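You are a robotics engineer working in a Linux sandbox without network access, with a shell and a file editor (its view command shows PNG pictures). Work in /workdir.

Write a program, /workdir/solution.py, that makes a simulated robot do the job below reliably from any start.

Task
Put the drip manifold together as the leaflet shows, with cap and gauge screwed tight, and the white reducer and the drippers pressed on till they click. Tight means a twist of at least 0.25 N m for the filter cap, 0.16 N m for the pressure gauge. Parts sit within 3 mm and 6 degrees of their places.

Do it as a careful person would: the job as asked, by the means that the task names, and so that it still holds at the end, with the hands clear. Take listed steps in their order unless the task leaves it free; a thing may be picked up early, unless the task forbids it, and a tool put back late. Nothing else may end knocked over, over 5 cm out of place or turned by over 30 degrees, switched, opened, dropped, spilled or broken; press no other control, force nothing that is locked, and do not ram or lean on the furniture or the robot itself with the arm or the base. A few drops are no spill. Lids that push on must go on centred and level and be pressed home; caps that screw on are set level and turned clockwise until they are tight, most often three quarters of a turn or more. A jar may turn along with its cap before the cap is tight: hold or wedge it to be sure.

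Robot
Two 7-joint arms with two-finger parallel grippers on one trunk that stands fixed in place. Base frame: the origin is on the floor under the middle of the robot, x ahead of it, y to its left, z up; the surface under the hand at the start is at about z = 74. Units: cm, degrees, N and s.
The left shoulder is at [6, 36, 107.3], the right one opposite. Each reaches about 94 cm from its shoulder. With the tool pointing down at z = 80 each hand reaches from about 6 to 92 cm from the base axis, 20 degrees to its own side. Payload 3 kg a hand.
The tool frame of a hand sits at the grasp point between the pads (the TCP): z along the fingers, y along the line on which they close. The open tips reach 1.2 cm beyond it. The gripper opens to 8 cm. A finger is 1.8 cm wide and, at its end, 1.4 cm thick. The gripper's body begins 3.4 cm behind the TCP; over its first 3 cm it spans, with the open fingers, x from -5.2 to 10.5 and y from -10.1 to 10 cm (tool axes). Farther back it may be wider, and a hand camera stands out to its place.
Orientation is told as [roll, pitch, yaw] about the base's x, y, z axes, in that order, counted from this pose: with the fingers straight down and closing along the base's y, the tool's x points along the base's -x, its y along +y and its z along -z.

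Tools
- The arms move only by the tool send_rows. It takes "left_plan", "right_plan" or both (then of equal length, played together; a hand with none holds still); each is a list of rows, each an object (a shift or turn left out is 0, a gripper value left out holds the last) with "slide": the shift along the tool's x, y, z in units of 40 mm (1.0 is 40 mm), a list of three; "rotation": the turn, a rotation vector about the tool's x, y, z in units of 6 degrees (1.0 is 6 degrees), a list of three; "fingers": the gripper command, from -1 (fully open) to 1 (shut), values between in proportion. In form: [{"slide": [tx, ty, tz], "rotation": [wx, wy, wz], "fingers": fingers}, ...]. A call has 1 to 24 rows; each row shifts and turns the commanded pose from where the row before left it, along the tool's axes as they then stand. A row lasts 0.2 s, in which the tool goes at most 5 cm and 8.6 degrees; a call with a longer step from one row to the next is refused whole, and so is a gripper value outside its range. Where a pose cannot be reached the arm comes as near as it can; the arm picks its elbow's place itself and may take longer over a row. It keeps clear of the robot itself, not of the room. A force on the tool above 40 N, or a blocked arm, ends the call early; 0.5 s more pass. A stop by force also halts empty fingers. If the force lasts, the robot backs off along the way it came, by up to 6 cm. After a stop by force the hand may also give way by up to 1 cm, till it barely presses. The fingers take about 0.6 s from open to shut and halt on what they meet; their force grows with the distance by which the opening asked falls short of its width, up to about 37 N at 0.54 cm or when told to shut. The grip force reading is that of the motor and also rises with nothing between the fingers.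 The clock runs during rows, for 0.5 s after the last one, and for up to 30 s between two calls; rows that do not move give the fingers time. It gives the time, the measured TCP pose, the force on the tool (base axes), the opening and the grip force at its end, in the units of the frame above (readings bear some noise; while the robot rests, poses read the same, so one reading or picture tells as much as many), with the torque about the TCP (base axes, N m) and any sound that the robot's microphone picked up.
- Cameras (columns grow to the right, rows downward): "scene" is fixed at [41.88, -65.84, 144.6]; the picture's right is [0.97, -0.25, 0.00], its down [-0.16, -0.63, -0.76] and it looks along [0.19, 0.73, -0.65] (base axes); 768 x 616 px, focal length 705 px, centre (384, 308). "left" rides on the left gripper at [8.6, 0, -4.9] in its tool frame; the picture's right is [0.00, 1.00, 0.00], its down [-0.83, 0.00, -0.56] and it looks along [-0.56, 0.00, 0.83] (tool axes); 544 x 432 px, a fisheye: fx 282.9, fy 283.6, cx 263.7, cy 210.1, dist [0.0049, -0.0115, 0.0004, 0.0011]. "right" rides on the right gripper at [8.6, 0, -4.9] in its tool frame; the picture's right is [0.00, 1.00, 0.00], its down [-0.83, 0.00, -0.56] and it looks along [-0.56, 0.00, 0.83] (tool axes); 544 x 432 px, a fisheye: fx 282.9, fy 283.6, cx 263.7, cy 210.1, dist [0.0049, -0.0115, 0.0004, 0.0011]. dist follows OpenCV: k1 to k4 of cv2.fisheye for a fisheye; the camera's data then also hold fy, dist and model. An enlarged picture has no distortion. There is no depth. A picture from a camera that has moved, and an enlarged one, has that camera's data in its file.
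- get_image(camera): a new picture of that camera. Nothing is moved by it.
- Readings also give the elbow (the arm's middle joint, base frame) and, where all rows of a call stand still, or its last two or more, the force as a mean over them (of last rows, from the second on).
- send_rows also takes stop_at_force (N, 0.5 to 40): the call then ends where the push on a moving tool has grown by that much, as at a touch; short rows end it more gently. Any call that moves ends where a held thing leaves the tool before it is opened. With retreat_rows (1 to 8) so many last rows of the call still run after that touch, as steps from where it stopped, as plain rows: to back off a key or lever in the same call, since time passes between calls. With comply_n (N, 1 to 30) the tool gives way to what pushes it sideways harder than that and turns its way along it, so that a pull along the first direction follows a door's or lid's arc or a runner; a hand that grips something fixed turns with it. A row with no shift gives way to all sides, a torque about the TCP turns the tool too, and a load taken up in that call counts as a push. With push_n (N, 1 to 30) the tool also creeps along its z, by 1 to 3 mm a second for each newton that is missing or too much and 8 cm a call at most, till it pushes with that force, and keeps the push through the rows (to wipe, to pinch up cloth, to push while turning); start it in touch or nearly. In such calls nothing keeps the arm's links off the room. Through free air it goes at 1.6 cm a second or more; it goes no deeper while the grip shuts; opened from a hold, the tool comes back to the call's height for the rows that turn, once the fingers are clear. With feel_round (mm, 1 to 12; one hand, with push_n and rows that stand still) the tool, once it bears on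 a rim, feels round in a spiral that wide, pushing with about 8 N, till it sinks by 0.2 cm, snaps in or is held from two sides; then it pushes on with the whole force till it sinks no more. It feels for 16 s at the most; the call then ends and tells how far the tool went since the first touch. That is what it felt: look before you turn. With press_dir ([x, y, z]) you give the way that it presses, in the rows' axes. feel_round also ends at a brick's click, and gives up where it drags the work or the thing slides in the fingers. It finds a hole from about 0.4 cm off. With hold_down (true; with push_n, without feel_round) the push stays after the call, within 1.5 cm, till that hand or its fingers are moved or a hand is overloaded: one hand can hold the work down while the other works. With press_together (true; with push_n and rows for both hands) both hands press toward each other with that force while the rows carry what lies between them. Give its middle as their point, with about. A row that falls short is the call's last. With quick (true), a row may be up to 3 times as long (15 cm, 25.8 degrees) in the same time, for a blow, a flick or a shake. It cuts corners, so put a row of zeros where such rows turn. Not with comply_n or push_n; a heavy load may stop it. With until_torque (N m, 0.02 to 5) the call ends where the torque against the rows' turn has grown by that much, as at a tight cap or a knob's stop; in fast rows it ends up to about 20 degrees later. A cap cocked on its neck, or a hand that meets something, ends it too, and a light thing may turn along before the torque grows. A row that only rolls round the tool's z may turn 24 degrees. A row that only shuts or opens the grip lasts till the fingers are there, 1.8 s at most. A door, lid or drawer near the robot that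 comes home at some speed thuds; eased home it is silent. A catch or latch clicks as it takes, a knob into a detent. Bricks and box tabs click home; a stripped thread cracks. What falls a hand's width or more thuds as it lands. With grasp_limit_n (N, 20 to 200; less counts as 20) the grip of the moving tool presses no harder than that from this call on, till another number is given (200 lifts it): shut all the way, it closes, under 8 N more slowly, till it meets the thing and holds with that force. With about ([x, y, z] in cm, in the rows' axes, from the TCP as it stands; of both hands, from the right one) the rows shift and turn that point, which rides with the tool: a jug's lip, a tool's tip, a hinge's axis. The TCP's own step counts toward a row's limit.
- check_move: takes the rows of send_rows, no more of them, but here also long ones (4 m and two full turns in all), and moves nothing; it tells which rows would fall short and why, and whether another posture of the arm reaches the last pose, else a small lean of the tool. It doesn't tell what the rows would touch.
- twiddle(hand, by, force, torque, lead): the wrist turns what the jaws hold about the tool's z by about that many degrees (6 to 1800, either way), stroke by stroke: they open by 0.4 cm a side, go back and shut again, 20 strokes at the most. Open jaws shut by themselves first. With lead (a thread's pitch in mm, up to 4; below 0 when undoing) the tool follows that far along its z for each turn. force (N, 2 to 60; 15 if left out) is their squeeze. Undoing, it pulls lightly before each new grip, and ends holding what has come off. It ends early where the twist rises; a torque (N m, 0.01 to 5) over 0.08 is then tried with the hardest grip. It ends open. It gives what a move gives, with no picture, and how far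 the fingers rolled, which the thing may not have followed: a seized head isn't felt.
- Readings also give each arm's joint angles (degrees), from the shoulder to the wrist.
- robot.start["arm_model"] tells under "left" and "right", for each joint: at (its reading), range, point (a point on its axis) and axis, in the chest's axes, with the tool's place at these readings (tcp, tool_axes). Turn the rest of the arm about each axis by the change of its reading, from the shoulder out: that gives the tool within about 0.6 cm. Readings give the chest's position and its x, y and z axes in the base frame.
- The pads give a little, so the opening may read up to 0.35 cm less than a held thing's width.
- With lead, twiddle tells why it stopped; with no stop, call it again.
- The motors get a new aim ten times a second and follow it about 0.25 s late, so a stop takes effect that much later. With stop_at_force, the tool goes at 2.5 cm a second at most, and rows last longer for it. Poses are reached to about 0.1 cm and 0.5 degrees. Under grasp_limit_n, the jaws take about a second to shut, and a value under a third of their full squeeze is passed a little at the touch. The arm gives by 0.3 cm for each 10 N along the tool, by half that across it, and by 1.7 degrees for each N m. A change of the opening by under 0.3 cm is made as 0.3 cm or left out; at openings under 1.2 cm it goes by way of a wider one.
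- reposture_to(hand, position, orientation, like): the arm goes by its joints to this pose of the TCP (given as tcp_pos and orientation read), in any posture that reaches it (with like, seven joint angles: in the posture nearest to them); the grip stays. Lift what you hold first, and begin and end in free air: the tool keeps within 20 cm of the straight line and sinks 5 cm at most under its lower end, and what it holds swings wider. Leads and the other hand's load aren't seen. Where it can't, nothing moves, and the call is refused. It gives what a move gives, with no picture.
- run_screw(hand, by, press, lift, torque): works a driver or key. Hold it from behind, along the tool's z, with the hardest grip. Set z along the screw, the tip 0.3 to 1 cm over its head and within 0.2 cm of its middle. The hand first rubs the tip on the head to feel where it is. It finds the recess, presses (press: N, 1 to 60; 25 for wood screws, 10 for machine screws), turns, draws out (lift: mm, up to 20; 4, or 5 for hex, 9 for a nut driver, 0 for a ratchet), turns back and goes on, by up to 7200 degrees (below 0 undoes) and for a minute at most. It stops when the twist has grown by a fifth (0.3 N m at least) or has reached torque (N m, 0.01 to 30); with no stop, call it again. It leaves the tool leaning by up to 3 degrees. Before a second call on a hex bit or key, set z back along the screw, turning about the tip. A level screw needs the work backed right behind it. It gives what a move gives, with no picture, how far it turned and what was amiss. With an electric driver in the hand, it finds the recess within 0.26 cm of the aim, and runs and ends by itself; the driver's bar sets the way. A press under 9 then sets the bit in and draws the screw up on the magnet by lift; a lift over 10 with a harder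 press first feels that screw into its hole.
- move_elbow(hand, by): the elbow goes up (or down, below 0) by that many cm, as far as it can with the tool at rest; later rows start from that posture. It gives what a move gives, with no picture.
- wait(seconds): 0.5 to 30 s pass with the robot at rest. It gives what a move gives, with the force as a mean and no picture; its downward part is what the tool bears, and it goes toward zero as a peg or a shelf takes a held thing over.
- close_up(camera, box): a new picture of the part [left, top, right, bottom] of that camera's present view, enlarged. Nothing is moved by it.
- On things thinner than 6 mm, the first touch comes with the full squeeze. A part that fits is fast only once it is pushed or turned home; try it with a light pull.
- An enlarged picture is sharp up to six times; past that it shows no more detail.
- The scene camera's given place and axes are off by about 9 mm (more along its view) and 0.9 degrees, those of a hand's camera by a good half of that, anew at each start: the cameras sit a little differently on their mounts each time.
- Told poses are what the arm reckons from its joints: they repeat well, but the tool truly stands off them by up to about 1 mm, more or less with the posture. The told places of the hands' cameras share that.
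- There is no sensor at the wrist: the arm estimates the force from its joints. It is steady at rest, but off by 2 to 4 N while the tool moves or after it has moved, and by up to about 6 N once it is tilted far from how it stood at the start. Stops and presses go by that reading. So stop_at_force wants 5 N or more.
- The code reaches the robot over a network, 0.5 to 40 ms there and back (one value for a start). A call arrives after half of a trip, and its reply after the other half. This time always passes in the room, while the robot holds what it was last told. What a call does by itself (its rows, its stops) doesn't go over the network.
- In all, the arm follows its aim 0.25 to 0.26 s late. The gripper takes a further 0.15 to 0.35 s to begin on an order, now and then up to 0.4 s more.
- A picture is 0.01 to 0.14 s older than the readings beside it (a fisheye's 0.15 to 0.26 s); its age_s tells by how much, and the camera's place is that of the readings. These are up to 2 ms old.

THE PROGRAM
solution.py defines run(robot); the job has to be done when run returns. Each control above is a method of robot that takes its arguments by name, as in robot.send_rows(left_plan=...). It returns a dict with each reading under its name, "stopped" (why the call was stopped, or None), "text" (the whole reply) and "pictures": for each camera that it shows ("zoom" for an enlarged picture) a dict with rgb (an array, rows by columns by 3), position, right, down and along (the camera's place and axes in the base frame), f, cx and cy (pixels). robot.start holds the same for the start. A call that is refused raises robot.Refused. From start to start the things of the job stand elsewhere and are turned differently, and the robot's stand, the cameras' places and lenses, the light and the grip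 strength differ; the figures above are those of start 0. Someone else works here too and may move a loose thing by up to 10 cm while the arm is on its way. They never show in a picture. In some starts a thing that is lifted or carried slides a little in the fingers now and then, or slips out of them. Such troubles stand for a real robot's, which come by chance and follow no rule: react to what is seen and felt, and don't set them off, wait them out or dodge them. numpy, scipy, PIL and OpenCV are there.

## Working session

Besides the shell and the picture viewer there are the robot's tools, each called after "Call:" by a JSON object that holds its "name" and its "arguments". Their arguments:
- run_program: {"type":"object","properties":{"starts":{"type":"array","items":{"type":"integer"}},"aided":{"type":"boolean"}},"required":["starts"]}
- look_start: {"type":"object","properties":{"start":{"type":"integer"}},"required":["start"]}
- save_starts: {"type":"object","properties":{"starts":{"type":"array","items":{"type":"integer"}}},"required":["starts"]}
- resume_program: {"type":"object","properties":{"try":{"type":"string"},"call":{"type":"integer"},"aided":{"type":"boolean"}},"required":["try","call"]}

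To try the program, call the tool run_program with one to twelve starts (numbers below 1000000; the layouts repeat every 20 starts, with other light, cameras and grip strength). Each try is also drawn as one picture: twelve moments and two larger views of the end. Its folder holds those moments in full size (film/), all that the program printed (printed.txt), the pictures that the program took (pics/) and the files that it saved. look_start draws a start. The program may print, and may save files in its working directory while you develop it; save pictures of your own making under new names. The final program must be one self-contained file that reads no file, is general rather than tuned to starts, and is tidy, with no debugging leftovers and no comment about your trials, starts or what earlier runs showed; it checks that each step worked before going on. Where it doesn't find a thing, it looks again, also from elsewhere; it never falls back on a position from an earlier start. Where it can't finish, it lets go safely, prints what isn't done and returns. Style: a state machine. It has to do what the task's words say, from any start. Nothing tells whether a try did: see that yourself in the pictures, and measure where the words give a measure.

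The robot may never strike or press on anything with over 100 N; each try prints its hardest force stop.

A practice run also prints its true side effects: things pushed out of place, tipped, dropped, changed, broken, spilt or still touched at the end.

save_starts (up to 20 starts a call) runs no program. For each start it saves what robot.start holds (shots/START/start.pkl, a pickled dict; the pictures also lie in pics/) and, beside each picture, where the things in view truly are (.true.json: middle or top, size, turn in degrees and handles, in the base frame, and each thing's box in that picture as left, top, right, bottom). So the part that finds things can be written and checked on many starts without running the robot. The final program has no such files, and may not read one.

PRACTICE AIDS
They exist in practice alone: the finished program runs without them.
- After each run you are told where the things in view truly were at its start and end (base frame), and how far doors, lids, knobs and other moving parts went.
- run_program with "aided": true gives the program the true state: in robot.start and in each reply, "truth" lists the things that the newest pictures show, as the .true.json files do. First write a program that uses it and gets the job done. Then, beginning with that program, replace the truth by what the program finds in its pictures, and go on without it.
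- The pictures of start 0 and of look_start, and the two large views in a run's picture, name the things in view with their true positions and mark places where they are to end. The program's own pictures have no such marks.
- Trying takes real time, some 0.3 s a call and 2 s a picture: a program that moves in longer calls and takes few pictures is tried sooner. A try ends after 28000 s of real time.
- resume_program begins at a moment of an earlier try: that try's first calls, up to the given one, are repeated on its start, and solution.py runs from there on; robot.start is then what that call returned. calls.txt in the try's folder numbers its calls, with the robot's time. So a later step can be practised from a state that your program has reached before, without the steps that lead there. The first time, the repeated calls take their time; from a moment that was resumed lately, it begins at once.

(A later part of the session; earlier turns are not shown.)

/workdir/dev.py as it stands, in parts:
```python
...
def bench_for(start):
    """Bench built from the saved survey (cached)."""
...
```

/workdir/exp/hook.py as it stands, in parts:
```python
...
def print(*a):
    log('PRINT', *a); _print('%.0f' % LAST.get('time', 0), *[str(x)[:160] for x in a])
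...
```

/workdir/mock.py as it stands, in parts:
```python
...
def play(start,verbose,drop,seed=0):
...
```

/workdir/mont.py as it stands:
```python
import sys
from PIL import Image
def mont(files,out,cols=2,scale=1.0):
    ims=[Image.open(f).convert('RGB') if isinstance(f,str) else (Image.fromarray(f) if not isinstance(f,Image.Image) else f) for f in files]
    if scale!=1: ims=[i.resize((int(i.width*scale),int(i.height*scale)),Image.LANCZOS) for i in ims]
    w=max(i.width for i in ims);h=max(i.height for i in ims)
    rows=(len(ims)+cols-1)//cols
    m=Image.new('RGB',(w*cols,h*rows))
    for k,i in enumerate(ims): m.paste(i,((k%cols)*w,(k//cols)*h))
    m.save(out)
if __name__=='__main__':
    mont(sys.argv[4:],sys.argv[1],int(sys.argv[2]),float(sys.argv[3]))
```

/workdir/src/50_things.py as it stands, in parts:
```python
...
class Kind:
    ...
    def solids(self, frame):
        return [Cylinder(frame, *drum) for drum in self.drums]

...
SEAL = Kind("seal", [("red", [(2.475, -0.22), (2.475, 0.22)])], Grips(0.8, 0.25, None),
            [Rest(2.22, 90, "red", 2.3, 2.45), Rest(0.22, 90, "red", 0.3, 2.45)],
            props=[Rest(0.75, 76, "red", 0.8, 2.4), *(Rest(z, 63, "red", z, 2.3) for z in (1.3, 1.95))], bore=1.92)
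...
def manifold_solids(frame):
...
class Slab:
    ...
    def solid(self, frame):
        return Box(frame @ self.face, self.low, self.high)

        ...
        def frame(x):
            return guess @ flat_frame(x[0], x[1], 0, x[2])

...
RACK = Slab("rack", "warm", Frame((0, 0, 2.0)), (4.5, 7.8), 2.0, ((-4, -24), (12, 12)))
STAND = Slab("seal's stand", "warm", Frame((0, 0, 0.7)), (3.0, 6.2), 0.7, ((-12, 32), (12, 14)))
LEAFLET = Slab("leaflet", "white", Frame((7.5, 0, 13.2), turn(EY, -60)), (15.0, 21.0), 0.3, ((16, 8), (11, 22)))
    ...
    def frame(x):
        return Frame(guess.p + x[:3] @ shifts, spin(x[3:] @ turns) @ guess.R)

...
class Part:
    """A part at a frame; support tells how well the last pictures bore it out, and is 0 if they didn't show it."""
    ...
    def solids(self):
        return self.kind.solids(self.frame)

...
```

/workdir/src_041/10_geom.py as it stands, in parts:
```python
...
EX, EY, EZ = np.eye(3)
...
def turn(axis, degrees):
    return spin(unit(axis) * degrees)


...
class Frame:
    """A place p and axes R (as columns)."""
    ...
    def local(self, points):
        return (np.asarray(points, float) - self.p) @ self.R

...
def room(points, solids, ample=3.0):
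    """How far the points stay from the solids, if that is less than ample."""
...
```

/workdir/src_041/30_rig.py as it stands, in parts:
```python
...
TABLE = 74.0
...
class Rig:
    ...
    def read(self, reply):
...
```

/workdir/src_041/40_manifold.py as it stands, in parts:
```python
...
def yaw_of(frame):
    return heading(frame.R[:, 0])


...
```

```bash
cd /workdir && cat mock.py && cat dev.py
```

```text
"""Kinematic mock: runs the state machine with perception stubbed by the truth. usage: mock.py [-v] [-d p] starts"""
import dev, time, sys, random, traceback
from dev import *
G=dev.__dict__
class Refused(Exception): pass
class Mock:
    Refused=Refused
    def __init__(s,start,drop=0.0,seed=0):
        s.b,s.H=bench_for(start); s.st=pickle.load(open(f'/workdir/shots/{start}/start.pkl','rb')); s.start=s.st
        s.parts=[Part(p.kind,p.frame) for p in s.b.loose]; s.b.loose=s.parts
        s.t=0; s.mz=0; s.calls=0; s.pics=0; s.drop=drop; s.rnd=random.Random(seed+start); s.notes=Counter(); s.turned={}; s.done={}
        s.h={}
        for n,sd in (('left',1),('right',-1)):
            h=Hand(n,sd); h.pose=Frame(s.st[n+'_tcp_pos'],Rotation.from_euler('xyz',s.st[n+'_orientation'],degrees=True).as_matrix()@FINGERS_DOWN); s.h[n]=h
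        s.h['left'].other,s.h['right'].other=s.h['right'],s.h['left']; s.state=''
    def reply(s,stopped=None,heard=None):
        r=dict(stopped=stopped,heard=heard,time=s.t); s.calls+=1
        for n,h in s.h.items():
            r[n+'_tcp_pos']=h.pose.p.tolist(); r[n+'_orientation']=Rotation.from_matrix(h.pose.R@FINGERS_DOWN.T).as_euler('xyz',degrees=True).tolist()
            r[n+'_grip_width']=h.width; r[n+'_force']=[0,0,0]; r[n+'_moment']=[0,0,s.mz]; r[n+'_joint angles']=[0,10,0,100,0,50,0]
        return r
    def note(s,x):
        s.notes[s.state+':'+x]+=1; log('   MOCK',x)
    def step_of(s,p):
        for st in STEPS:
            if st.kind is p.kind and np.linalg.norm((p.frame.p-s.b.manifold(st.place))[:2])<0.5 and p.frame.axis[2]>0.9 and p.frame.p[2]-s.b.manifold(st.place)[2]<st.entry+0.3: return st
    def fingers(s,h,w):
        if w<0.1:
            if h.load: return
            best=None
            for p in s.parts:
                q=h.pose.local(p.frame(p.kind.skin)); m=(abs(q[:,0])<0.95)&(q[:,2]<1.2)&(q[:,2]>-2)&(abs(q[:,1])<h.width/2+0.2)
                if m.any() and (best is None or np.ptp(q[m,1])>best[0]): best=(np.ptp(q[m,1]),p,np.ptp(q[m,1]))
            if best:
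                _,p,sp=best; h.load=p; h.held=h.pose.inverse()@p.frame; h.width=max(sp,0.63) if p.kind is not SEAL else 2.3 if sp>3 else 0.63
                if p.kind is SEAL and sp>3: h.held.p[2]=1.08
            else: h.width=0
        else:
            p=h.load; h.width=w; h.load=None
            if p and h.other.load is not p:
                st=s.step_of(p)
                if st:
                    if st.then in (State.LAY,State.LET_GO): p.frame=Frame(s.b.manifold(st.place)); s.done[p]=st
                else: s.settle(p)
    def settle(s,p):
        ax=p.frame.axis; rise=math.degrees(math.asin(np.clip(ax[2],-1,1)))
        rests=[r for r in p.kind.rests+p.kind.tumbles if not (p.kind is SEAL and r.height>1)]
        r=min(rests,key=lambda r:abs(r.rise-rise)); fall=p.frame.p[2]-TABLE-r.height
        if fall>0.6 or abs(r.rise-rise)>12: s.note('%s released %.1f up, %d deg off'%(p.kind.name,fall,abs(r.rise-rise)))
        p.frame=Frame((*p.frame.p[:2],TABLE+r.height),turn(EZ,heading(ax))@turn(EY,90-r.rise))
    def fall(s,h):
        p=h.load; h.load=None; h.width=0; s.note('DROP '+p.kind.name)
        r=s.rnd.choice([r for r in p.kind.rests+p.kind.tumbles if not (p.kind is SEAL and r.height>1)])
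        for _ in range(999):
            p.frame=Frame((*(p.frame.p[:2]*0+h.pose.p[:2]+[s.rnd.gauss(0,8),s.rnd.gauss(0,8)]),TABLE+r.height),turn(EZ,s.rnd.uniform(0,360))@turn(EY,90-r.rise))
            if room(p.frame(p.kind.skin),s.b.solids(p))>0.02: break
    def send_rows(s,left_plan=None,right_plan=None,stop_at_force=None,until_torque=None,grasp_limit_n=None):
        plans={n:p for n,p in (('left',left_plan),('right',right_plan)) if p}; N=len(next(iter(plans.values()))); assert 1<=N<=24
        heard=None; s.t+=0.5; s.mz=0
        for i in range(N):
            s.t+=0.2
            for n,pl in plans.items():
                h=s.h[n]; row=pl[i]; d=np.array(row['slide'])*4; w=np.array(row['rotation'])*6
                roll=np.allclose(d,0,atol=1e-3) and np.allclose(w[:2],0,atol=1e-2)
                if np.linalg.norm(d)>5 or np.linalg.norm(w)>(24 if roll else 8.6): raise Refused('row too long %s %s'%(d,w))
                old=h.pose; h.pose=old@Frame(d,spin(w)); moving=np.linalg.norm(d)+np.linalg.norm(w)>1e-3
                if h.slack(h.pose)<-0.1: s.note('out of reach')
                if abs(h.twist(h.pose))>158: s.note('twist')
                p=h.load
                if p and h.other.load is not p and moving:
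                    was=p.frame; new=h.pose@h.held; p.frame=new; st=s.step_of(p)
                    if st:
                        home=s.b.manifold(st.place); z=new.p[2]-home[2]
                        if st.then is State.SCREW:
                            T=s.turned.get(p,0)
                            if T or z<st.touch:
                                T=s.turned[p]=T+wrap(tool_yaw(old)-tool_yaw(h.pose)); p.frame=Frame(home+EZ*st.touch*max(0,1-T/1080))
                                if T>1080:
                                    s.done[p]=st; s.mz=0.45
                                    if until_torque: return s.reply('the torque grew')
                        if st.then is State.PRESS and z<-0.7 and p not in s.done: heard='snap'; s.done[p]=st
                        if p in s.done: p.frame=Frame(home)
                        if stop_at_force and z<st.touch and st.then is not State.LAY and h.pose.p[2]<old.p[2]:
                            h.pose=h.pose.moved((st.touch-z)*EZ); p.frame=h.pose@h.held; return s.reply('force')
                    elif s.drop and h.pose.p[2]>80 and s.rnd.random()<s.drop: s.fall(h); return s.reply('the held thing left','thud')
                if 'fingers' in row and (i==0 and not moving or i==min(3,N-1)):
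                    s.fingers(h,(1-row['fingers'])*4); s.t+=1.2*(N==1)
                if moving:
                    mine=h.load; sol=s.b.fixed()+[x for q in s.parts if q is not mine and not (q.kind is SEAL and s.state in('PICK','SET_DOWN','CHECK')) for x in q.solids()]
                    g=hand_room(h.pose,h.width,sol,ample=0.3)
                    if g<-0.05: s.note('hand hits'); log('      gap %.2f'%g,h,[q.kind.name for q in s.parts if q is not mine and hand_room(h.pose,h.width,q.solids())<0])
                    if mine and not s.step_of(mine) and room(mine.frame(mine.kind.skin),sol,0.3)<-0.1: s.note('load hits')
                    if np.linalg.norm(h.pose.p-h.other.pose.p)<45 and hand_room(h.pose,h.width,h.other.solids(),ample=0.3)<0: s.note('hands hit')
        return s.reply(None,heard)
    def wait(s,seconds): s.t+=seconds; return s.reply()
    def get_image(s,camera): s.pics+=1; return dict(pictures={camera:s.st['pictures'][camera]})
    def close_up(s,camera,box):
        assert box[2]-box[0]>3 and box[3]-box[1]>3,box
        s.pics+=1; return dict(pictures={'zoom':s.st['pictures'][camera]})
def text(a):
    if isinstance(a,Hand): return '%s %s y%.0f w%.2f'%(a.name[0],a.pose.p.round(1),tool_yaw(a.pose),a.width)
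    if isinstance(a,Grasp): return '%s %s %s c%.1f %s y%.0f w%.1f span%.1f %s'%(a.part.kind.name,a.then.name,a.hand.name,a.cost,a.pose.p.round(1),tool_yaw(a.pose),a.width,a.span,'seat %s t%.0f c%.1f n%d'%(a.seat.hand.name,a.seat.tilt,a.seat.cost,len(a.seat.yaws)) if a.seat else '')
    return str(a)
def play(start,verbose,drop,seed=0):
    M=Mock(start,drop,seed); line=[]
    def mylog(*a):
        if a[0]=='==': M.state=a[1]
        if a[0]=='planned' and a[1]: g=a[1]; line.append('%s:%s%s%.0f%s'%(g.part.kind.name[:3],g.then.name[0],g.hand.name[0],g.cost,'/t%dn%d'%(round(g.seat.tilt),len(g.seat.yaws)) if g.seat and (abs(g.seat.tilt)>1 or len(g.seat.yaws)>1) else ''))
        if verbose: print('%.0f'%M.t,*map(text,a))
    G['log']=globals()['log']=mylog
    def pr(*a): line.append('<'+' '.join(map(str,a))+'>'); mylog('PRINT',*a)
    G['print']=pr
    def near(kind,p): return min((q for q in M.parts if kind is None or q.kind is kind),key=lambda q:np.linalg.norm(q.frame.p-p))
    G['find_parts']=lambda kind,fallen,views,fixed,area:[Part(kind,p.frame,0.9) for p in M.parts if p.kind is kind and p not in M.done and not any(h.load is p for h in M.h.values()) and (abs(p.frame.p[:2]-area[0])<area[1]).all() and any(v.shows(p.frame(kind.skin)).mean()>0.5 for v in views)]
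    G['locate_resting']=lambda kind,guess,*a:(0.9,near(kind,guess.p).frame)
    G['locate']=lambda shape,guess,*a:(0.9,near(None,guess.p).frame)
    G['find_in_hand']=lambda holder,view:(0.9,M.h[holder.name].held)
    G['find_on_seat']=lambda kind,home,views:(0.9,near(kind,home.p).frame)
    G['match_sockets']=lambda *a:(0.9,M.b.manifold)
    G['socket_marks']=lambda *a:[0]*6
    G['pad_marks']=lambda *a:[]
    G['solve_mount']=lambda *a:(CAMERA,M.b.manifold,0.01)
    G['colour_gain']=lambda v:np.ones(3)
    Bench.find_slabs=lambda self,views:self.slabs.update(M.b.slabs)
    Bench.refit_rack=lambda self,view:None
    t=time.time()
    try: Job(M).run()
    except Exception: line.append(traceback.format_exc())
    print(start,'done',len(M.done),'robot %.0f calls %d pics %d cpu %.0f'%(M.t,M.calls,M.pics,time.time()-t),' '.join(line),dict(M.notes),flush=True)
if __name__=='__main__':
    a=sys.argv[1:]; v='-v' in a; a=[x for x in a if x!='-v']; d=0; seed=0
    if '-d' in a: i=a.index('-d'); d=float(a[i+1]); del a[i:i+2]
    if '-s' in a: i=a.index('-s'); seed=int(a[i+1]); del a[i:i+2]
    for s in a: play(int(s),v,d,seed)
import pickle, glob, json, sys, numpy as np, cv2
from mont import mont
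np.set_printoptions(precision=3, suppress=True, linewidth=200)
import os
for f in sorted(glob.glob('/workdir/'+os.environ.get('SRC','src')+'/[0-9]*.py')): exec(compile(open(f).read(),f,'exec'))
def draw(view,shape,q,im=None,col=(255,0,255),k=1):
    if im is None: im=cv2.resize(np.clip(view.rgb,0,255).astype(np.uint8),None,fx=k,fy=k,interpolation=cv2.INTER_CUBIC)
    uv=view.pixels(q)
    for c,a,b,t,n in shape.outline(q,uv,3):
        P=q[a]*(1-t)+q[b]*t
        if not len(P): continue
        ok=view.shows(view.camera(P))
        for (u,v),o in zip((view.pixels(P)+0.5)*k-0.5,ok):
            if abs(u)<5000 and abs(v)<5000: cv2.circle(im,(int(round(u*16)),int(round(v*16))),int(max(10,np.ptp(uv,axis=0).max()*k*16/300)),col if o else (0,255,255),-1,cv2.LINE_AA,4)
    return im
def crop(im,uv,pad=20,size=384):
    lo=uv.min(0)-pad;hi=uv.max(0)+pad;c=(lo+hi)/2;s=(hi-lo).max()/size
    M=np.array([[s,0,c[0]-s*size/2],[0,s,c[1]-s*size/2]])
    return cv2.warpAffine(im,M,(size,size),flags=cv2.INTER_LINEAR|cv2.WARP_INVERSE_MAP)
def shots(run):
    S=pickle.load(open(f'/workdir/runs/{run}/shots.pkl','rb'))
    return S
def mkview(s,hand=None,screens=True):
    p=dict(s); p['rgb']=cv2.imdecode(s['png'],1)
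    h=None
    if s['cam']!='scene':
        h=hand or Hand(s['cam'],1 if s['cam']=='left' else -1)
        if hand is None: h.mount=Frame(*s['mount']); h.gain=s['gain']
        a,b,w=s['poses'][s['cam']]; h.pose=Frame(a,b); h.width=w
    v=View(p,h,[Box(Frame(a,b),-h_,h_) for a,b,h_ in s['screens']] if screens else [])
    v.poses={h:Frame(a,b) for h,(a,b,w) in s['poses'].items()}; v.widths={h:w for h,(a,b,w) in s['poses'].items()}; v.cam=s['cam']; v.who=s['who']
    return v
def truth(start):
    T={}
    for c in ['scene','left','right']:
        for t in json.load(open(f'/workdir/shots/{start%20}/pics/000_{c}.true.json'))['things']: T[(t['name'],tuple(t['centre']))]=t
    return list(T.values())
def hands_for(start):
    import os
    run='007_start%d'%start if start<10 else '008_start%d'%start
    C=pickle.load(open(f'/workdir/runs/{run}/calib.pkl','rb')); H={}
    for n,(p,R,mp,mR,g) in C.items():
        h=Hand(n,1 if n=='left' else -1); h.mount=Frame(p,R); h.manifold=Frame(mp,mR); h.gain=g; H[n]=h
    return H,run
VERBOSE=False
def log(*a):
    if VERBOSE: print(*a)
def bench_for(start):
    """Bench built from the saved survey (cached)."""
    import os
    H,run=hands_for(start); f=f'/workdir/v/bench{start}.pkl'
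    b=Bench([s.kind for s in STEPS]); b.manifold=H['left'].manifold
    K={k.name:k for k in (RED,GREEN,YELLOW,FILTER,SEAL,CAP,GAUGE,REDUCER,RACK,STAND,LEAFLET)}
    if os.path.exists(f):
        sl,lo=pickle.load(open(f,'rb'))
        b.slabs={K[n]:Frame(p,R) for n,p,R in sl}; b.loose=[Part(K[n],Frame(p,R)) for n,p,R in lo]
    else:
        V=[mkview(x,H.get(x['cam'])) for x in shots(run)]; V=[v for v in V if v.lens is not None]
        b.find_slabs(V[2:8]); b.find_loose(V)
        pickle.dump(([(k.name,x.p,x.R) for k,x in b.slabs.items()],[(p.kind.name,p.frame.p,p.frame.R) for p in b.loose]),open(f,'wb'))
    for h in H.values(): h.pose=h.order=h.park; h.width=8.0
    H["left"].other,H["right"].other=H["right"],H["left"]
    return b,(H['left'],H['right'])
```

```bash
cd /workdir && cat src/30_rig.py
```

```text
# ---------------------------------------------------------------- the robot

TABLE = 74.0
TABLE_COLOUR = np.array([108.0, 123.0, 114.0])
FINGERTIP = 1.2
EMPTY = 0.25
ARM_SPAN = 71.9
WRIST = (0, 0, -20.7)
CAMERA = Frame((8.6, 0, -4.86), turn(EY, -34.2) @ turn(EZ, 90))
HAND_BODY = [((-2.2, -10.3, -6.5), (2.2, 10.3, -3.4)), ((-3.1, -10.3, -11.3), (3.1, 10.3, -6.5)),
             ((-5.3, -1.8, -8.4), (-2.2, 1.8, -4.3)), ((7.4, -1.4, -8.8), (11.2, 1.4, -5.1)),
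             ((3.1, -0.7, -10.5), (7.4, 0.7, -7.0)), ((-4.8, -9.5, -16.0), (4.8, 9.5, -11.3)),
             ((-5.5, -5.5, -26.0), (5.5, 5.5, -16.0))]
FINGER = [((-0.6, 0.0, 0.9), (0.6, 1.45, FINGERTIP)), ((-0.9, 0.0, -0.65), (0.9, 1.45, 0.9)),
          ((-1.0, 0.7, -1.7), (1.0, 2.1, -0.65)), ((-1.05, 1.2, -3.4), (1.05, 2.65, -1.7))]


def finger_spans(width):
    return [((low[0], side * (width / 2 + low[1]), low[2]), (high[0], side * (width / 2 + high[1]), high[2]))
            for side in (1, -1) for low, high in FINGER]


def skin(spans, pitch):
    """Points all over the faces of boxes."""
    points = []
    for low, high in spans:
        ticks = [np.linspace(a, b, math.ceil(abs(b - a) / pitch) + 1) for a, b in zip(low, high)]
        grid = np.stack(np.meshgrid(*ticks, indexing="ij"), -1).reshape(-1, 3)
        points.append(grid[(np.isclose(grid, low) | np.isclose(grid, high)).any(1)])
    return np.vstack(points)


BODY_SKIN = np.vstack([skin(HAND_BODY[:1] + HAND_BODY[2:4], 0.9), skin(HAND_BODY[1:2] + HAND_BODY[4:], 2.0)])


@functools.lru_cache(maxsize=None)
def finger_skin(width):
    return skin(finger_spans(width), 0.45)


def hand_solids(pose, width, pad=0.0):
    return [Box(pose, np.minimum(a, b) - pad, np.maximum(a, b) + pad) for a, b in finger_spans(width) + HAND_BODY]


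def hand_room(pose, width, solids, load=(), ample=3.0):
    """How far a hand, and the points of its load, stay from the solids; its body wants 0.3 cm more."""
    fingers, body = pose(finger_skin(round(width, 1))), pose(BODY_SKIN)
    if fingers[:, 2].min() < TABLE + 0.04:
        return -1.0
    gap = room(fingers, solids, min(ample, body[:, 2].min() - TABLE - 0.3))
    gap = room(pose(load), solids, gap) if len(load) else gap
    return room(body, solids, gap + 0.3) - 0.3


def gap_between(a, b):
    return np.linalg.norm(a.p - b.p), math.degrees(Rotation.from_matrix(a.R.T @ b.R).magnitude())


def blend(a, b, t):
    return Frame(a.p + t * (b.p - a.p), a.R @ spin(t * Rotation.from_matrix(a.R.T @ b.R).as_rotvec(degrees=True)))


def facing(target, yaw, tilt, distance):
    """The tool pose whose camera looks at the target."""
    axes = aim(yaw, tilt)
    return Frame(target - axes @ CAMERA((0, 0, distance)), axes)


def row_for(step, width=None):
    rotation = Rotation.from_matrix(step.R).as_rotvec(degrees=True)
    row = {"slide": np.round(step.p / 4, 5).tolist(), "rotation": np.round(rotation / 6, 5).tolist()}
    return row if width is None else dict(row, fingers=float(np.clip(1 - width / 4, -1, 1)))


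class Trouble(Exception):
    """A step did not go as planned."""


class Hand:
    """One arm: where it is (pose), where it was told to be (order), and what it holds (load, at held)."""

    def __init__(self, name, side):
        self.name, self.side, self.other = name, side, None
        self.shoulder = np.array([6.0, 36.0 * side, 107.3])
        self.park = Frame((63, 50 * side, 98), aim())
        self.mount, self.gain, self.manifold = CAMERA, np.ones(3), None
        self.pose = self.order = Frame()
        self.width, self.force, self.moment, self.joints = 8.0, np.zeros(3), np.zeros(3), np.zeros(7)
        self.load, self.held, self.mishaps = None, None, []

    def bearing(self, point):
        return heading(point - self.shoulder)

    def twist(self, pose):
        """The tool's turn about its own z, counted from the middle of what the wrist allows."""
        forearm = unit(pose(WRIST) - self.shoulder) - 0.35 * EZ
        return wrap(heading(-forearm @ pose.R) + 45 * self.side)

    def yaw(self, pose):
        """The tool's yaw, counted on past a half turn as the wrist winds."""
        rough = self.twist(pose) + self.bearing(pose.p) - 45 * self.side
        return rough + wrap(tool_yaw(pose) - rough)

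    def slack(self, pose):
        """By how many cm the arm could stretch farther at this pose."""
        way = pose(WRIST) - self.shoulder
        along = way @ pose.axis
        return ARM_SPAN - math.hypot(along, math.sqrt(max(way @ way - along ** 2, 0)) - 8.8)

    def overreach(self, pose, slack=0.8):
        """How far the pose lies outside of what the arm can do, on its own side of the other arm."""
        spare = self.slack(pose)
        return max(0, slack - spare, spare - 47, (abs(self.twist(pose)) - 146) / 10, -24 - self.side * pose.p[1])

    def reaches(self, pose, slack=0.8):
        return not self.overreach(pose, slack)

    def strain(self, pose):
        """A cost for poses near the arm's limits, and near those at which something went wrong."""
        gaps = [gap_between(pose, other) for other in self.mishaps if np.linalg.norm(pose.p - other.p) < 8]
        return (0.7 * max(0, 4 - self.slack(pose)) + 0.1 * max(0, abs(self.twist(pose)) - 115)
                + sum(8 * (1 - shift / 8) * max(0, 1 - degrees / 40) for shift, degrees in gaps))

    def solids(self, pad=0.0):
        return hand_solids(self.pose, self.width, pad)

    def fingers(self):
        return self.solids(0.08)[:2 * len(FINGER)]

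    def load_skin(self):
        return self.held(self.load.kind.skin) if self.load else ()

    def path(self, start, goal, step=4.5, sweep=7.5):
        """Poses from start to goal, easing in and out; the wrist turns the way that it is free to."""
        leans = [Rotation.from_matrix(swing(-EZ, f.axis)).as_rotvec(degrees=True) for f in (start, goal)]
        yaws = [self.yaw(f) for f in (start, goal)]
        degrees = math.hypot(np.linalg.norm(leans[1] - leans[0]), yaws[1] - yaws[0])
        count = max(np.linalg.norm(goal.p - start.p) / step, degrees / sweep)
        speeds = np.ones(max(1, math.ceil(count)))
        if count > 1.5:
            speeds = np.r_[0.3, 0.7, speeds[1:], 0.6, 0.2]
        return [Frame(start.p + t * (goal.p - start.p),
                      spin(leans[0] + t * (leans[1] - leans[0])) @ aim(yaws[0] + t * (yaws[1] - yaws[0])))
                for t in np.cumsum(speeds) / speeds.sum()]

    def through(self, goals, step=4.5, sweep=7.5):
        poses = [self.order]
        for goal in goals:
            poses += self.path(poses[-1], goal, step, sweep)
        return poses[1:]


class Rig:
    """The two arms and their cameras."""

    def __init__(self, robot):
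        self.robot = robot
        self.left, self.right = Hand("left", 1), Hand("right", -1)
        self.hands = (self.left, self.right)
        self.left.other, self.right.other = self.right, self.left
        self.sounds = ""
        self.read(robot.start)
        for hand in self.hands:
            hand.order = hand.pose

    def read(self, reply):
        for hand in self.hands:
            axes = Rotation.from_euler("xyz", reply[hand.name + "_orientation"], degrees=True).as_matrix()
            hand.pose = Frame(reply[hand.name + "_tcp_pos"], axes @ FINGERS_DOWN)
            hand.width = reply[hand.name + "_grip_width"]
            hand.force = np.array(reply[hand.name + "_force"])
            hand.moment = np.array(reply[hand.name + "_moment"])
            hand.joints = np.array(reply[hand.name + "_joint angles"])
        self.sounds += str(reply.get("heard") or "")
        return reply.get("stopped")

    def send(self, paths, free=True, width=None, **options):
        """Lead one hand or both through poses, and the fingers to a width; gives why they were stopped, or None.

        In free air the readings correct what is known of the order; in touch the arm gives, and they don't.
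        """
        length, stopped = max(map(len, paths.values())), None
        for first in range(0, length, 24):
            plans = {}
            for hand, poses in paths.items():
                rows = plans[hand.name + "_plan"] = []
                for i in range(first, min(first + 24, length)):
                    pose = poses[min(i, len(poses) - 1)]
                    rows.append(row_for(hand.order.inverse() @ pose, width))
                    hand.order = pose
            stopped = self.read(self.robot.send_rows(**plans, **options))
            if stopped or free and any(gap_between(hand.order, hand.pose)[0] > 1.0 for hand in paths):
                break
        for hand in paths:
            shift, degrees = gap_between(hand.order, hand.pose)
            if stopped or free:
                hand.order = blend(hand.order, hand.pose, 1.0 if stopped or shift > 0.15 or degrees > 0.8 else 0.5)
        return stopped

    def move(self, hand, *goals, step=4.5, width=None):
        """Go through free air, and make sure that the hand got there with its load."""
        for _ in range(2):
            stopped = self.send({hand: hand.through(goals, step) + [goals[-1]] * 2}, width=width)
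            shift, degrees = gap_between(hand.pose, goals[-1])
            log('move', hand, stopped or '', 'OFF %.2f %.1f' % (shift, degrees) if shift > 0.15 or degrees > 0.8 else '')  #DEV
            self.check_load(hand, stopped)
            if shift < 0.3 and degrees < 2:
                return
            if shift > 2 or degrees > 10:
                break
            goals = goals[-1:]
        hand.mishaps.append(goals[-1])
        raise Trouble(stopped or "the %s arm fell short" % hand.name)

    def feel(self, hand, goal, force=6, step=0.45):
        """Go to the goal, or to a touch that a second try confirms; gives how far the hand stayed short."""
        short = math.inf
        for _ in range(4):
            before = short
            stopped = self.send({hand: hand.through([goal], step) + [goal]}, free=False, stop_at_force=force)
            short = gap_between(hand.pose, goal)[0]
            log('feel', hand, 'short %.2f' % short, (stopped or '')[:70])  #DEV
            self.check_load(hand, stopped)
            if not stopped or short < 0.12 or before - short < 0.08:
                break
        return short

    def check_load(self, hand, stopped=None):
        if hand.load and (hand.width < EMPTY or "left the tool" in (stopped or "")):
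            raise Trouble("the %s slipped out of the fingers" % hand.load.kind.name)

    def grip(self, hand, width, **options):
        self.read(self.robot.send_rows(**{hand.name + "_plan": [row_for(Frame(), width)]}, **options))
        log('grip %.1f' % width, hand)  #DEV

    def shut(self, hand, force=20):
        self.grip(hand, 0, grasp_limit_n=force)

    def narrow(self, hand):
        """Close slowly, so that a part askew between the fingers doesn't shoot off.

        The rows shift by a hair, as a row at rest would wait for the fingers.
        """
        widths = np.arange(hand.width - 0.3, 1.5, -0.3)
        rows = [row_for(Frame(0.004 * (-1) ** i * EZ), width) for i, width in enumerate(widths)]
        self.read(self.robot.send_rows(**{hand.name + "_plan": rows}, grasp_limit_n=20))

    def release(self, hand, width):
        """Take the strain off the arm, and open."""
        self.send({hand: [hand.pose]}, free=False)
        hand.load = None
        self.grip(hand, width)
        hand.order = hand.pose

    def untwist(self, hand):
        """Bring the shoulder's joints, which can wind up against each other, back to the middle."""
        if max(abs(hand.joints[[0, 2, 4]])) > 60 or hand.joints[1] < 0:
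            try:
                self.read(self.robot.reposture_to(hand=hand.name, position=hand.park.p.tolist(), orientation=[0, 0, 0],
                                                  like=[-14, 14, 0, 109, 0, 57, -14]))
                log('untwist', hand)  #DEV
            except self.robot.Refused as refusal:
                print("the arm stays as it is:", refusal)
            hand.order = hand.pose

    def wait(self, seconds):
        self.read(self.robot.wait(seconds=seconds))

    def view(self, hand, picture, screens=()):
        return View(picture, hand, [*hand.fingers(), *hand.other.solids(0.1), *screens])

    def look(self, hand, screens=()):
        return self.view(hand, self.robot.get_image(camera=hand.name)["pictures"][hand.name], screens)

    def zoom(self, hand, points, screens=()):
        """An enlarged picture that holds the points."""
        lens = View(self.robot.start["pictures"][hand.name], hand)
        uv = lens.project(points)
        low, high = np.clip(uv.min(0) - 4, 0, lens.size - 30), np.clip(uv.max(0) + 4, 30, lens.size)
        reply = self.robot.close_up(camera=hand.name, box=[*map(float, low), *map(float, high)])
        return self.view(hand, reply["pictures"]["zoom"], screens)
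```

```bash
cd /workdir && export OMP_NUM_THREADS=1 && cat > t51.py <<'E'
from dev import *
import collections
D=collections.defaultdict(list)
im=np.full((1100,1000,3),255,np.uint8)
col={'filter':(200,100,0),'cap':(255,0,0),'gauge':(0,0,0),'reducer':(150,150,150),'red dripper':(0,0,255),'green dripper':(0,160,0),'yellow dripper':(0,200,220),'seal':(200,0,200)}
px=lambda q:(int(500-q[1]*8+40),int(500-q[0]*8))
for s in range(20):
    b,H=bench_for(s)
    print(s,b.manifold.p.round(1),round(yaw_of(b.manifold),1),'leaf',b.manifold.local(b.slabs[LEAFLET].p).round(1),round(yaw_of(b.slabs[LEAFLET])), 'maxr %.1f'%max(np.linalg.norm(p.frame.p[:2]) for p in b.loose), 'minx %.1f'%min(p.frame.p[0] for p in b.loose))
    for p in b.loose:
        q=b.manifold.local(p.frame.p)
        gm=room(p.frame(p.kind.skin),manifold_solids(b.manifold),30)
        gs=room(p.frame(p.kind.skin),[k.solid(f) for k,f in b.slabs.items() if k is not LEAFLET],30)
        gl=room(p.frame(p.kind.skin),[LEAFLET.solid(b.slabs[LEAFLET])],30)
        go=room(p.frame(p.kind.skin),[x for o in b.loose if o is not p for x in o.solids()],30)
        D[p.kind.name].append((*q[:2],gm,gs,gl,go,min(np.linalg.norm((p.frame.p-o.frame.p)[:2]) for o in b.loose if o is not p)))
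        cv2.circle(im,px(q),5,col[p.kind.name],-1)
    lf=b.slabs[LEAFLET]@LEAFLET.face
    cv2.line(im,px(b.manifold.local(lf((-15,-21,0)))),px(b.manifold.local(lf((-15,21,0)))),(200,200,200),1)
cv2.rectangle(im,px((-5,-7.2)),px((5,24.8)),(0,0,0),1)
for k,v in D.items():
    v=np.array(v); print(k,'min',v.min(0).round(1),'max',v.max(0).round(1))
cv2.imwrite('v/dist.png',im[250:850])
E
python3 t51.py
```

```text
0 [73.9  1.2 74. ] 0.4 leaf [14.9 12.   0. ] -1 maxr 81.7 minx 50.7
1 [69.   1.2 73.9] 0.1 leaf [13.9  9.7  0. ] -1 maxr 85.3 minx 50.1
2 [ 69.  -18.8  73.9] -0.0 leaf [10.8  6.1  0. ] -1 maxr 79.6 minx 48.2
3 [ 74.1 -13.9  73.9] 0.0 leaf [14.1  3.6  0. ] -3 maxr 99.1 minx 51.7
4 [74.  -3.7 74. ] 0.1 leaf [13.7  6.8  0. ] 1 maxr 82.5 minx 50.6
5 [79.  -8.8 74. ] 0.0 leaf [12.2 11.7  0. ] -4 maxr 89.3 minx 51.9
6 [74.1 -3.6 74. ] 0.1 leaf [12.1  3.8  0. ] -14 maxr 88.0 minx 47.3
7 [ 69.  -13.8  74. ] 0.0 leaf [13.2  2.7  0. ] -6 maxr 88.6 minx 41.7
8 [ 68.9 -18.8  73.9] 0.0 leaf [12.5  9.4  0. ] -5 maxr 83.2 minx 50.0
9 [ 74.  -18.8  74. ] 0.1 leaf [12.9  4.6  0. ] -6 maxr 84.7 minx 52.6
10 [69.   1.3 73.9] 0.1 leaf [11.2 11.4  0. ] 3 maxr 84.6 minx 45.6
11 [69.  -8.8 74. ] 0.1 leaf [14.1  6.8  0. ] 11 maxr 91.0 minx 47.4
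12 [69.  -8.7 74. ] 0.1 leaf [11.1  1.6  0. ] -14 maxr 90.9 minx 47.1
13 [69.  -8.8 74. ] -0.0 leaf [13.8  2.7  0. ] 1 maxr 89.7 minx 45.0
14 [74.   1.2 74. ] 0.1 leaf [12.  10.5  0. ] 13 maxr 99.5 minx 48.4
15 [ 79.1 -13.9  74. ] 0.0 leaf [8.2 0.7 0. ] -13 maxr 102.7 minx 54.4
16 [69.   1.1 73.9] -0.0 leaf [13.8  9.3  0. ] -4 maxr 79.4 minx 43.1
17 [69.1  1.2 73.9] 0.1 leaf [14.5 10.7  0. ] -14 maxr 90.6 minx 41.6
18 [ 69.  -13.8  74. ] 0.1 leaf [12.2 14.6  0. ] -1 maxr 87.1 minx 49.2
19 [ 69.1 -18.8  74. ] 0.2 leaf [14.6  7.9  0. ] 1 maxr 78.2 minx 40.2
red dripper min [-27.1 -33.1  -0.    0.    3.2   2.2   5. ] max [13.2 24.  24.6 20.5 30.  21.  24. ]
green dripper min [-26.8 -28.5   0.1  -0.    2.1   2.    4.7] max [15.4 14.6 21.4 18.1 30.  13.7 16. ]
yellow dripper min [-27.4 -34.5   0.    0.    2.3   1.9   5.1] max [16.8  6.6 25.8 22.3 30.  25.4 28.5]
gauge min [-22.3  -2.6   1.8   2.6  15.6   2.6   5.9] max [ 0.2 50.3 28.7 16.6 30.  13.6 18.2]
cap min [-28.8   4.6   1.2   3.6   5.2   3.5   7.9] max [17.3 59.3 30.  22.8 30.  22.  27. ]
reducer min [-27.3  11.1   0.2   2.3   4.9   2.6   6.5] max [ 9.7 53.1 24.5 15.6 30.  11.  17.1]
seal min [-11.1  35.9  10.1   1.3  16.8   3.6   8.5] max [-10.9  36.1  10.4   1.4  28.3  13.2  18.2]
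filter min [-24.    1.2  -0.    4.1   3.2   2.6   5.9] max [ 9.6 45.8 21.2 18.8 30.  16.2 18.7]
```

View /workdir/v/dist.png

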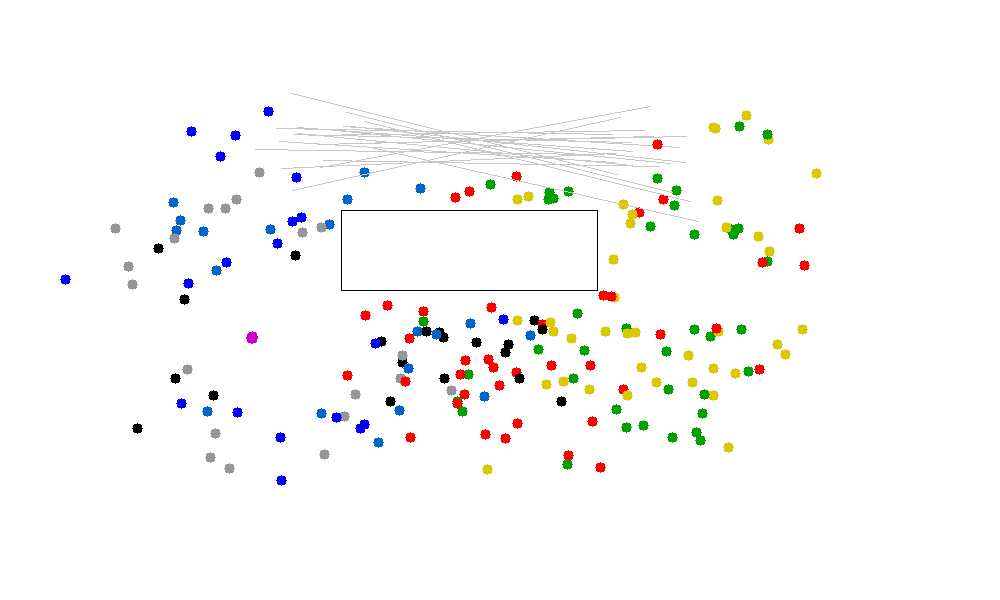

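```bash
cd /workdir && export OMP_NUM_THREADS=1 && python3 - <<'E'
import re
s=open('mock.py').read()
s=s.replace("""        s.parts=[Part(p.kind,p.frame) for p in s.b.loose]; s.b.loose=s.parts
""","""        s.parts=[Part(p.kind,p.frame) for p in s.b.loose]; s.b.loose=s.parts
        if RANDOM: scramble(s.b,RANDOM*100+start)
""").replace("class Mock:","""RANDOM=0
def scramble(b,seed):
    rng=np.random.default_rng(seed); pool={}; far=0
    for k in range(20):
        o,_=bench_for(k)
        for p in o.loose:
            pool.setdefault(p.kind,[]).append(o.manifold.local(p.frame.p)[:2]); far=max(far,math.hypot(p.frame.p[0]-6,abs(p.frame.p[1])-36))
    parts=[p for p in b.loose if p.kind is not SEAL]; b.loose[:]=[p for p in b.loose if p.kind is SEAL]
    for p in parts:
        r=p.kind.rests[0]
        while True:
            q=pool[p.kind][rng.integers(len(pool[p.kind]))]+rng.normal(0,4,2)
            p.frame=Frame((*b.manifold((*q,0))[:2],TABLE+r.height),turn(EZ,rng.uniform(0,360))@turn(EY,90-r.rise)); sk=p.frame(p.kind.skin)
            if (room(sk,b.solids())>0.02 and room(sk,[x for o in b.loose for x in o.solids()])>1.9 and room(sk,[LEAFLET.solid(b.slabs[LEAFLET])])>(2 if 'dripper' in p.kind.name else 3)
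                and room(sk,[STAND.solid(b.slabs[STAND])])>2.3 and (room(sk,[RACK.solid(b.slabs[RACK])])>2.3 or 'dripper' in p.kind.name)
                and math.hypot(p.frame.p[0]-6,abs(p.frame.p[1])-36)<far and p.frame.p[0]>40): break
        b.loose.append(p)
class Mock:""").replace("    for s in a: play","    if '-r' in a: i=a.index('-r'); RANDOM=int(a[i+1]); del a[i:i+2]\n    for s in a: play")
open('mock.py','w').write(s)
E
(timeout 560 python3 mock.py -r 1 0 2 4 6 8 10 12 14 16 18 > m_a.txt 2>&1 &) ; timeout 560 python3 mock.py -r 1 1 3 5 7 9 11 13 15 17 19 > m_b.txt 2>&1; sleep 5; cut -c1-420 m_a.txt m_b.txt
```

```text
(no output)
```

```bash
cd /workdir && export OMP_NUM_THREADS=1 && ps aux | grep mock | head; timeout 60 python3 -X faulthandler -c "
import faulthandler; faulthandler.dump_traceback_later(30)
import mock
mock.RANDOM=1
mock.play(0,True,0)
" 2>&1 | tail -30 | cut -c1-200
```

```text
agent    12389  0.0  0.0   4320  2652 ?        S    02:03   0:00 grep mock
Timeout (0:00:30)!
Thread 0x00007fe15c303780 (most recent call first):
  File "/workdir/src/10_geom.py", line 120 in __init__
  File "__init__", line ??? in __init__
  <invalid frame>
```

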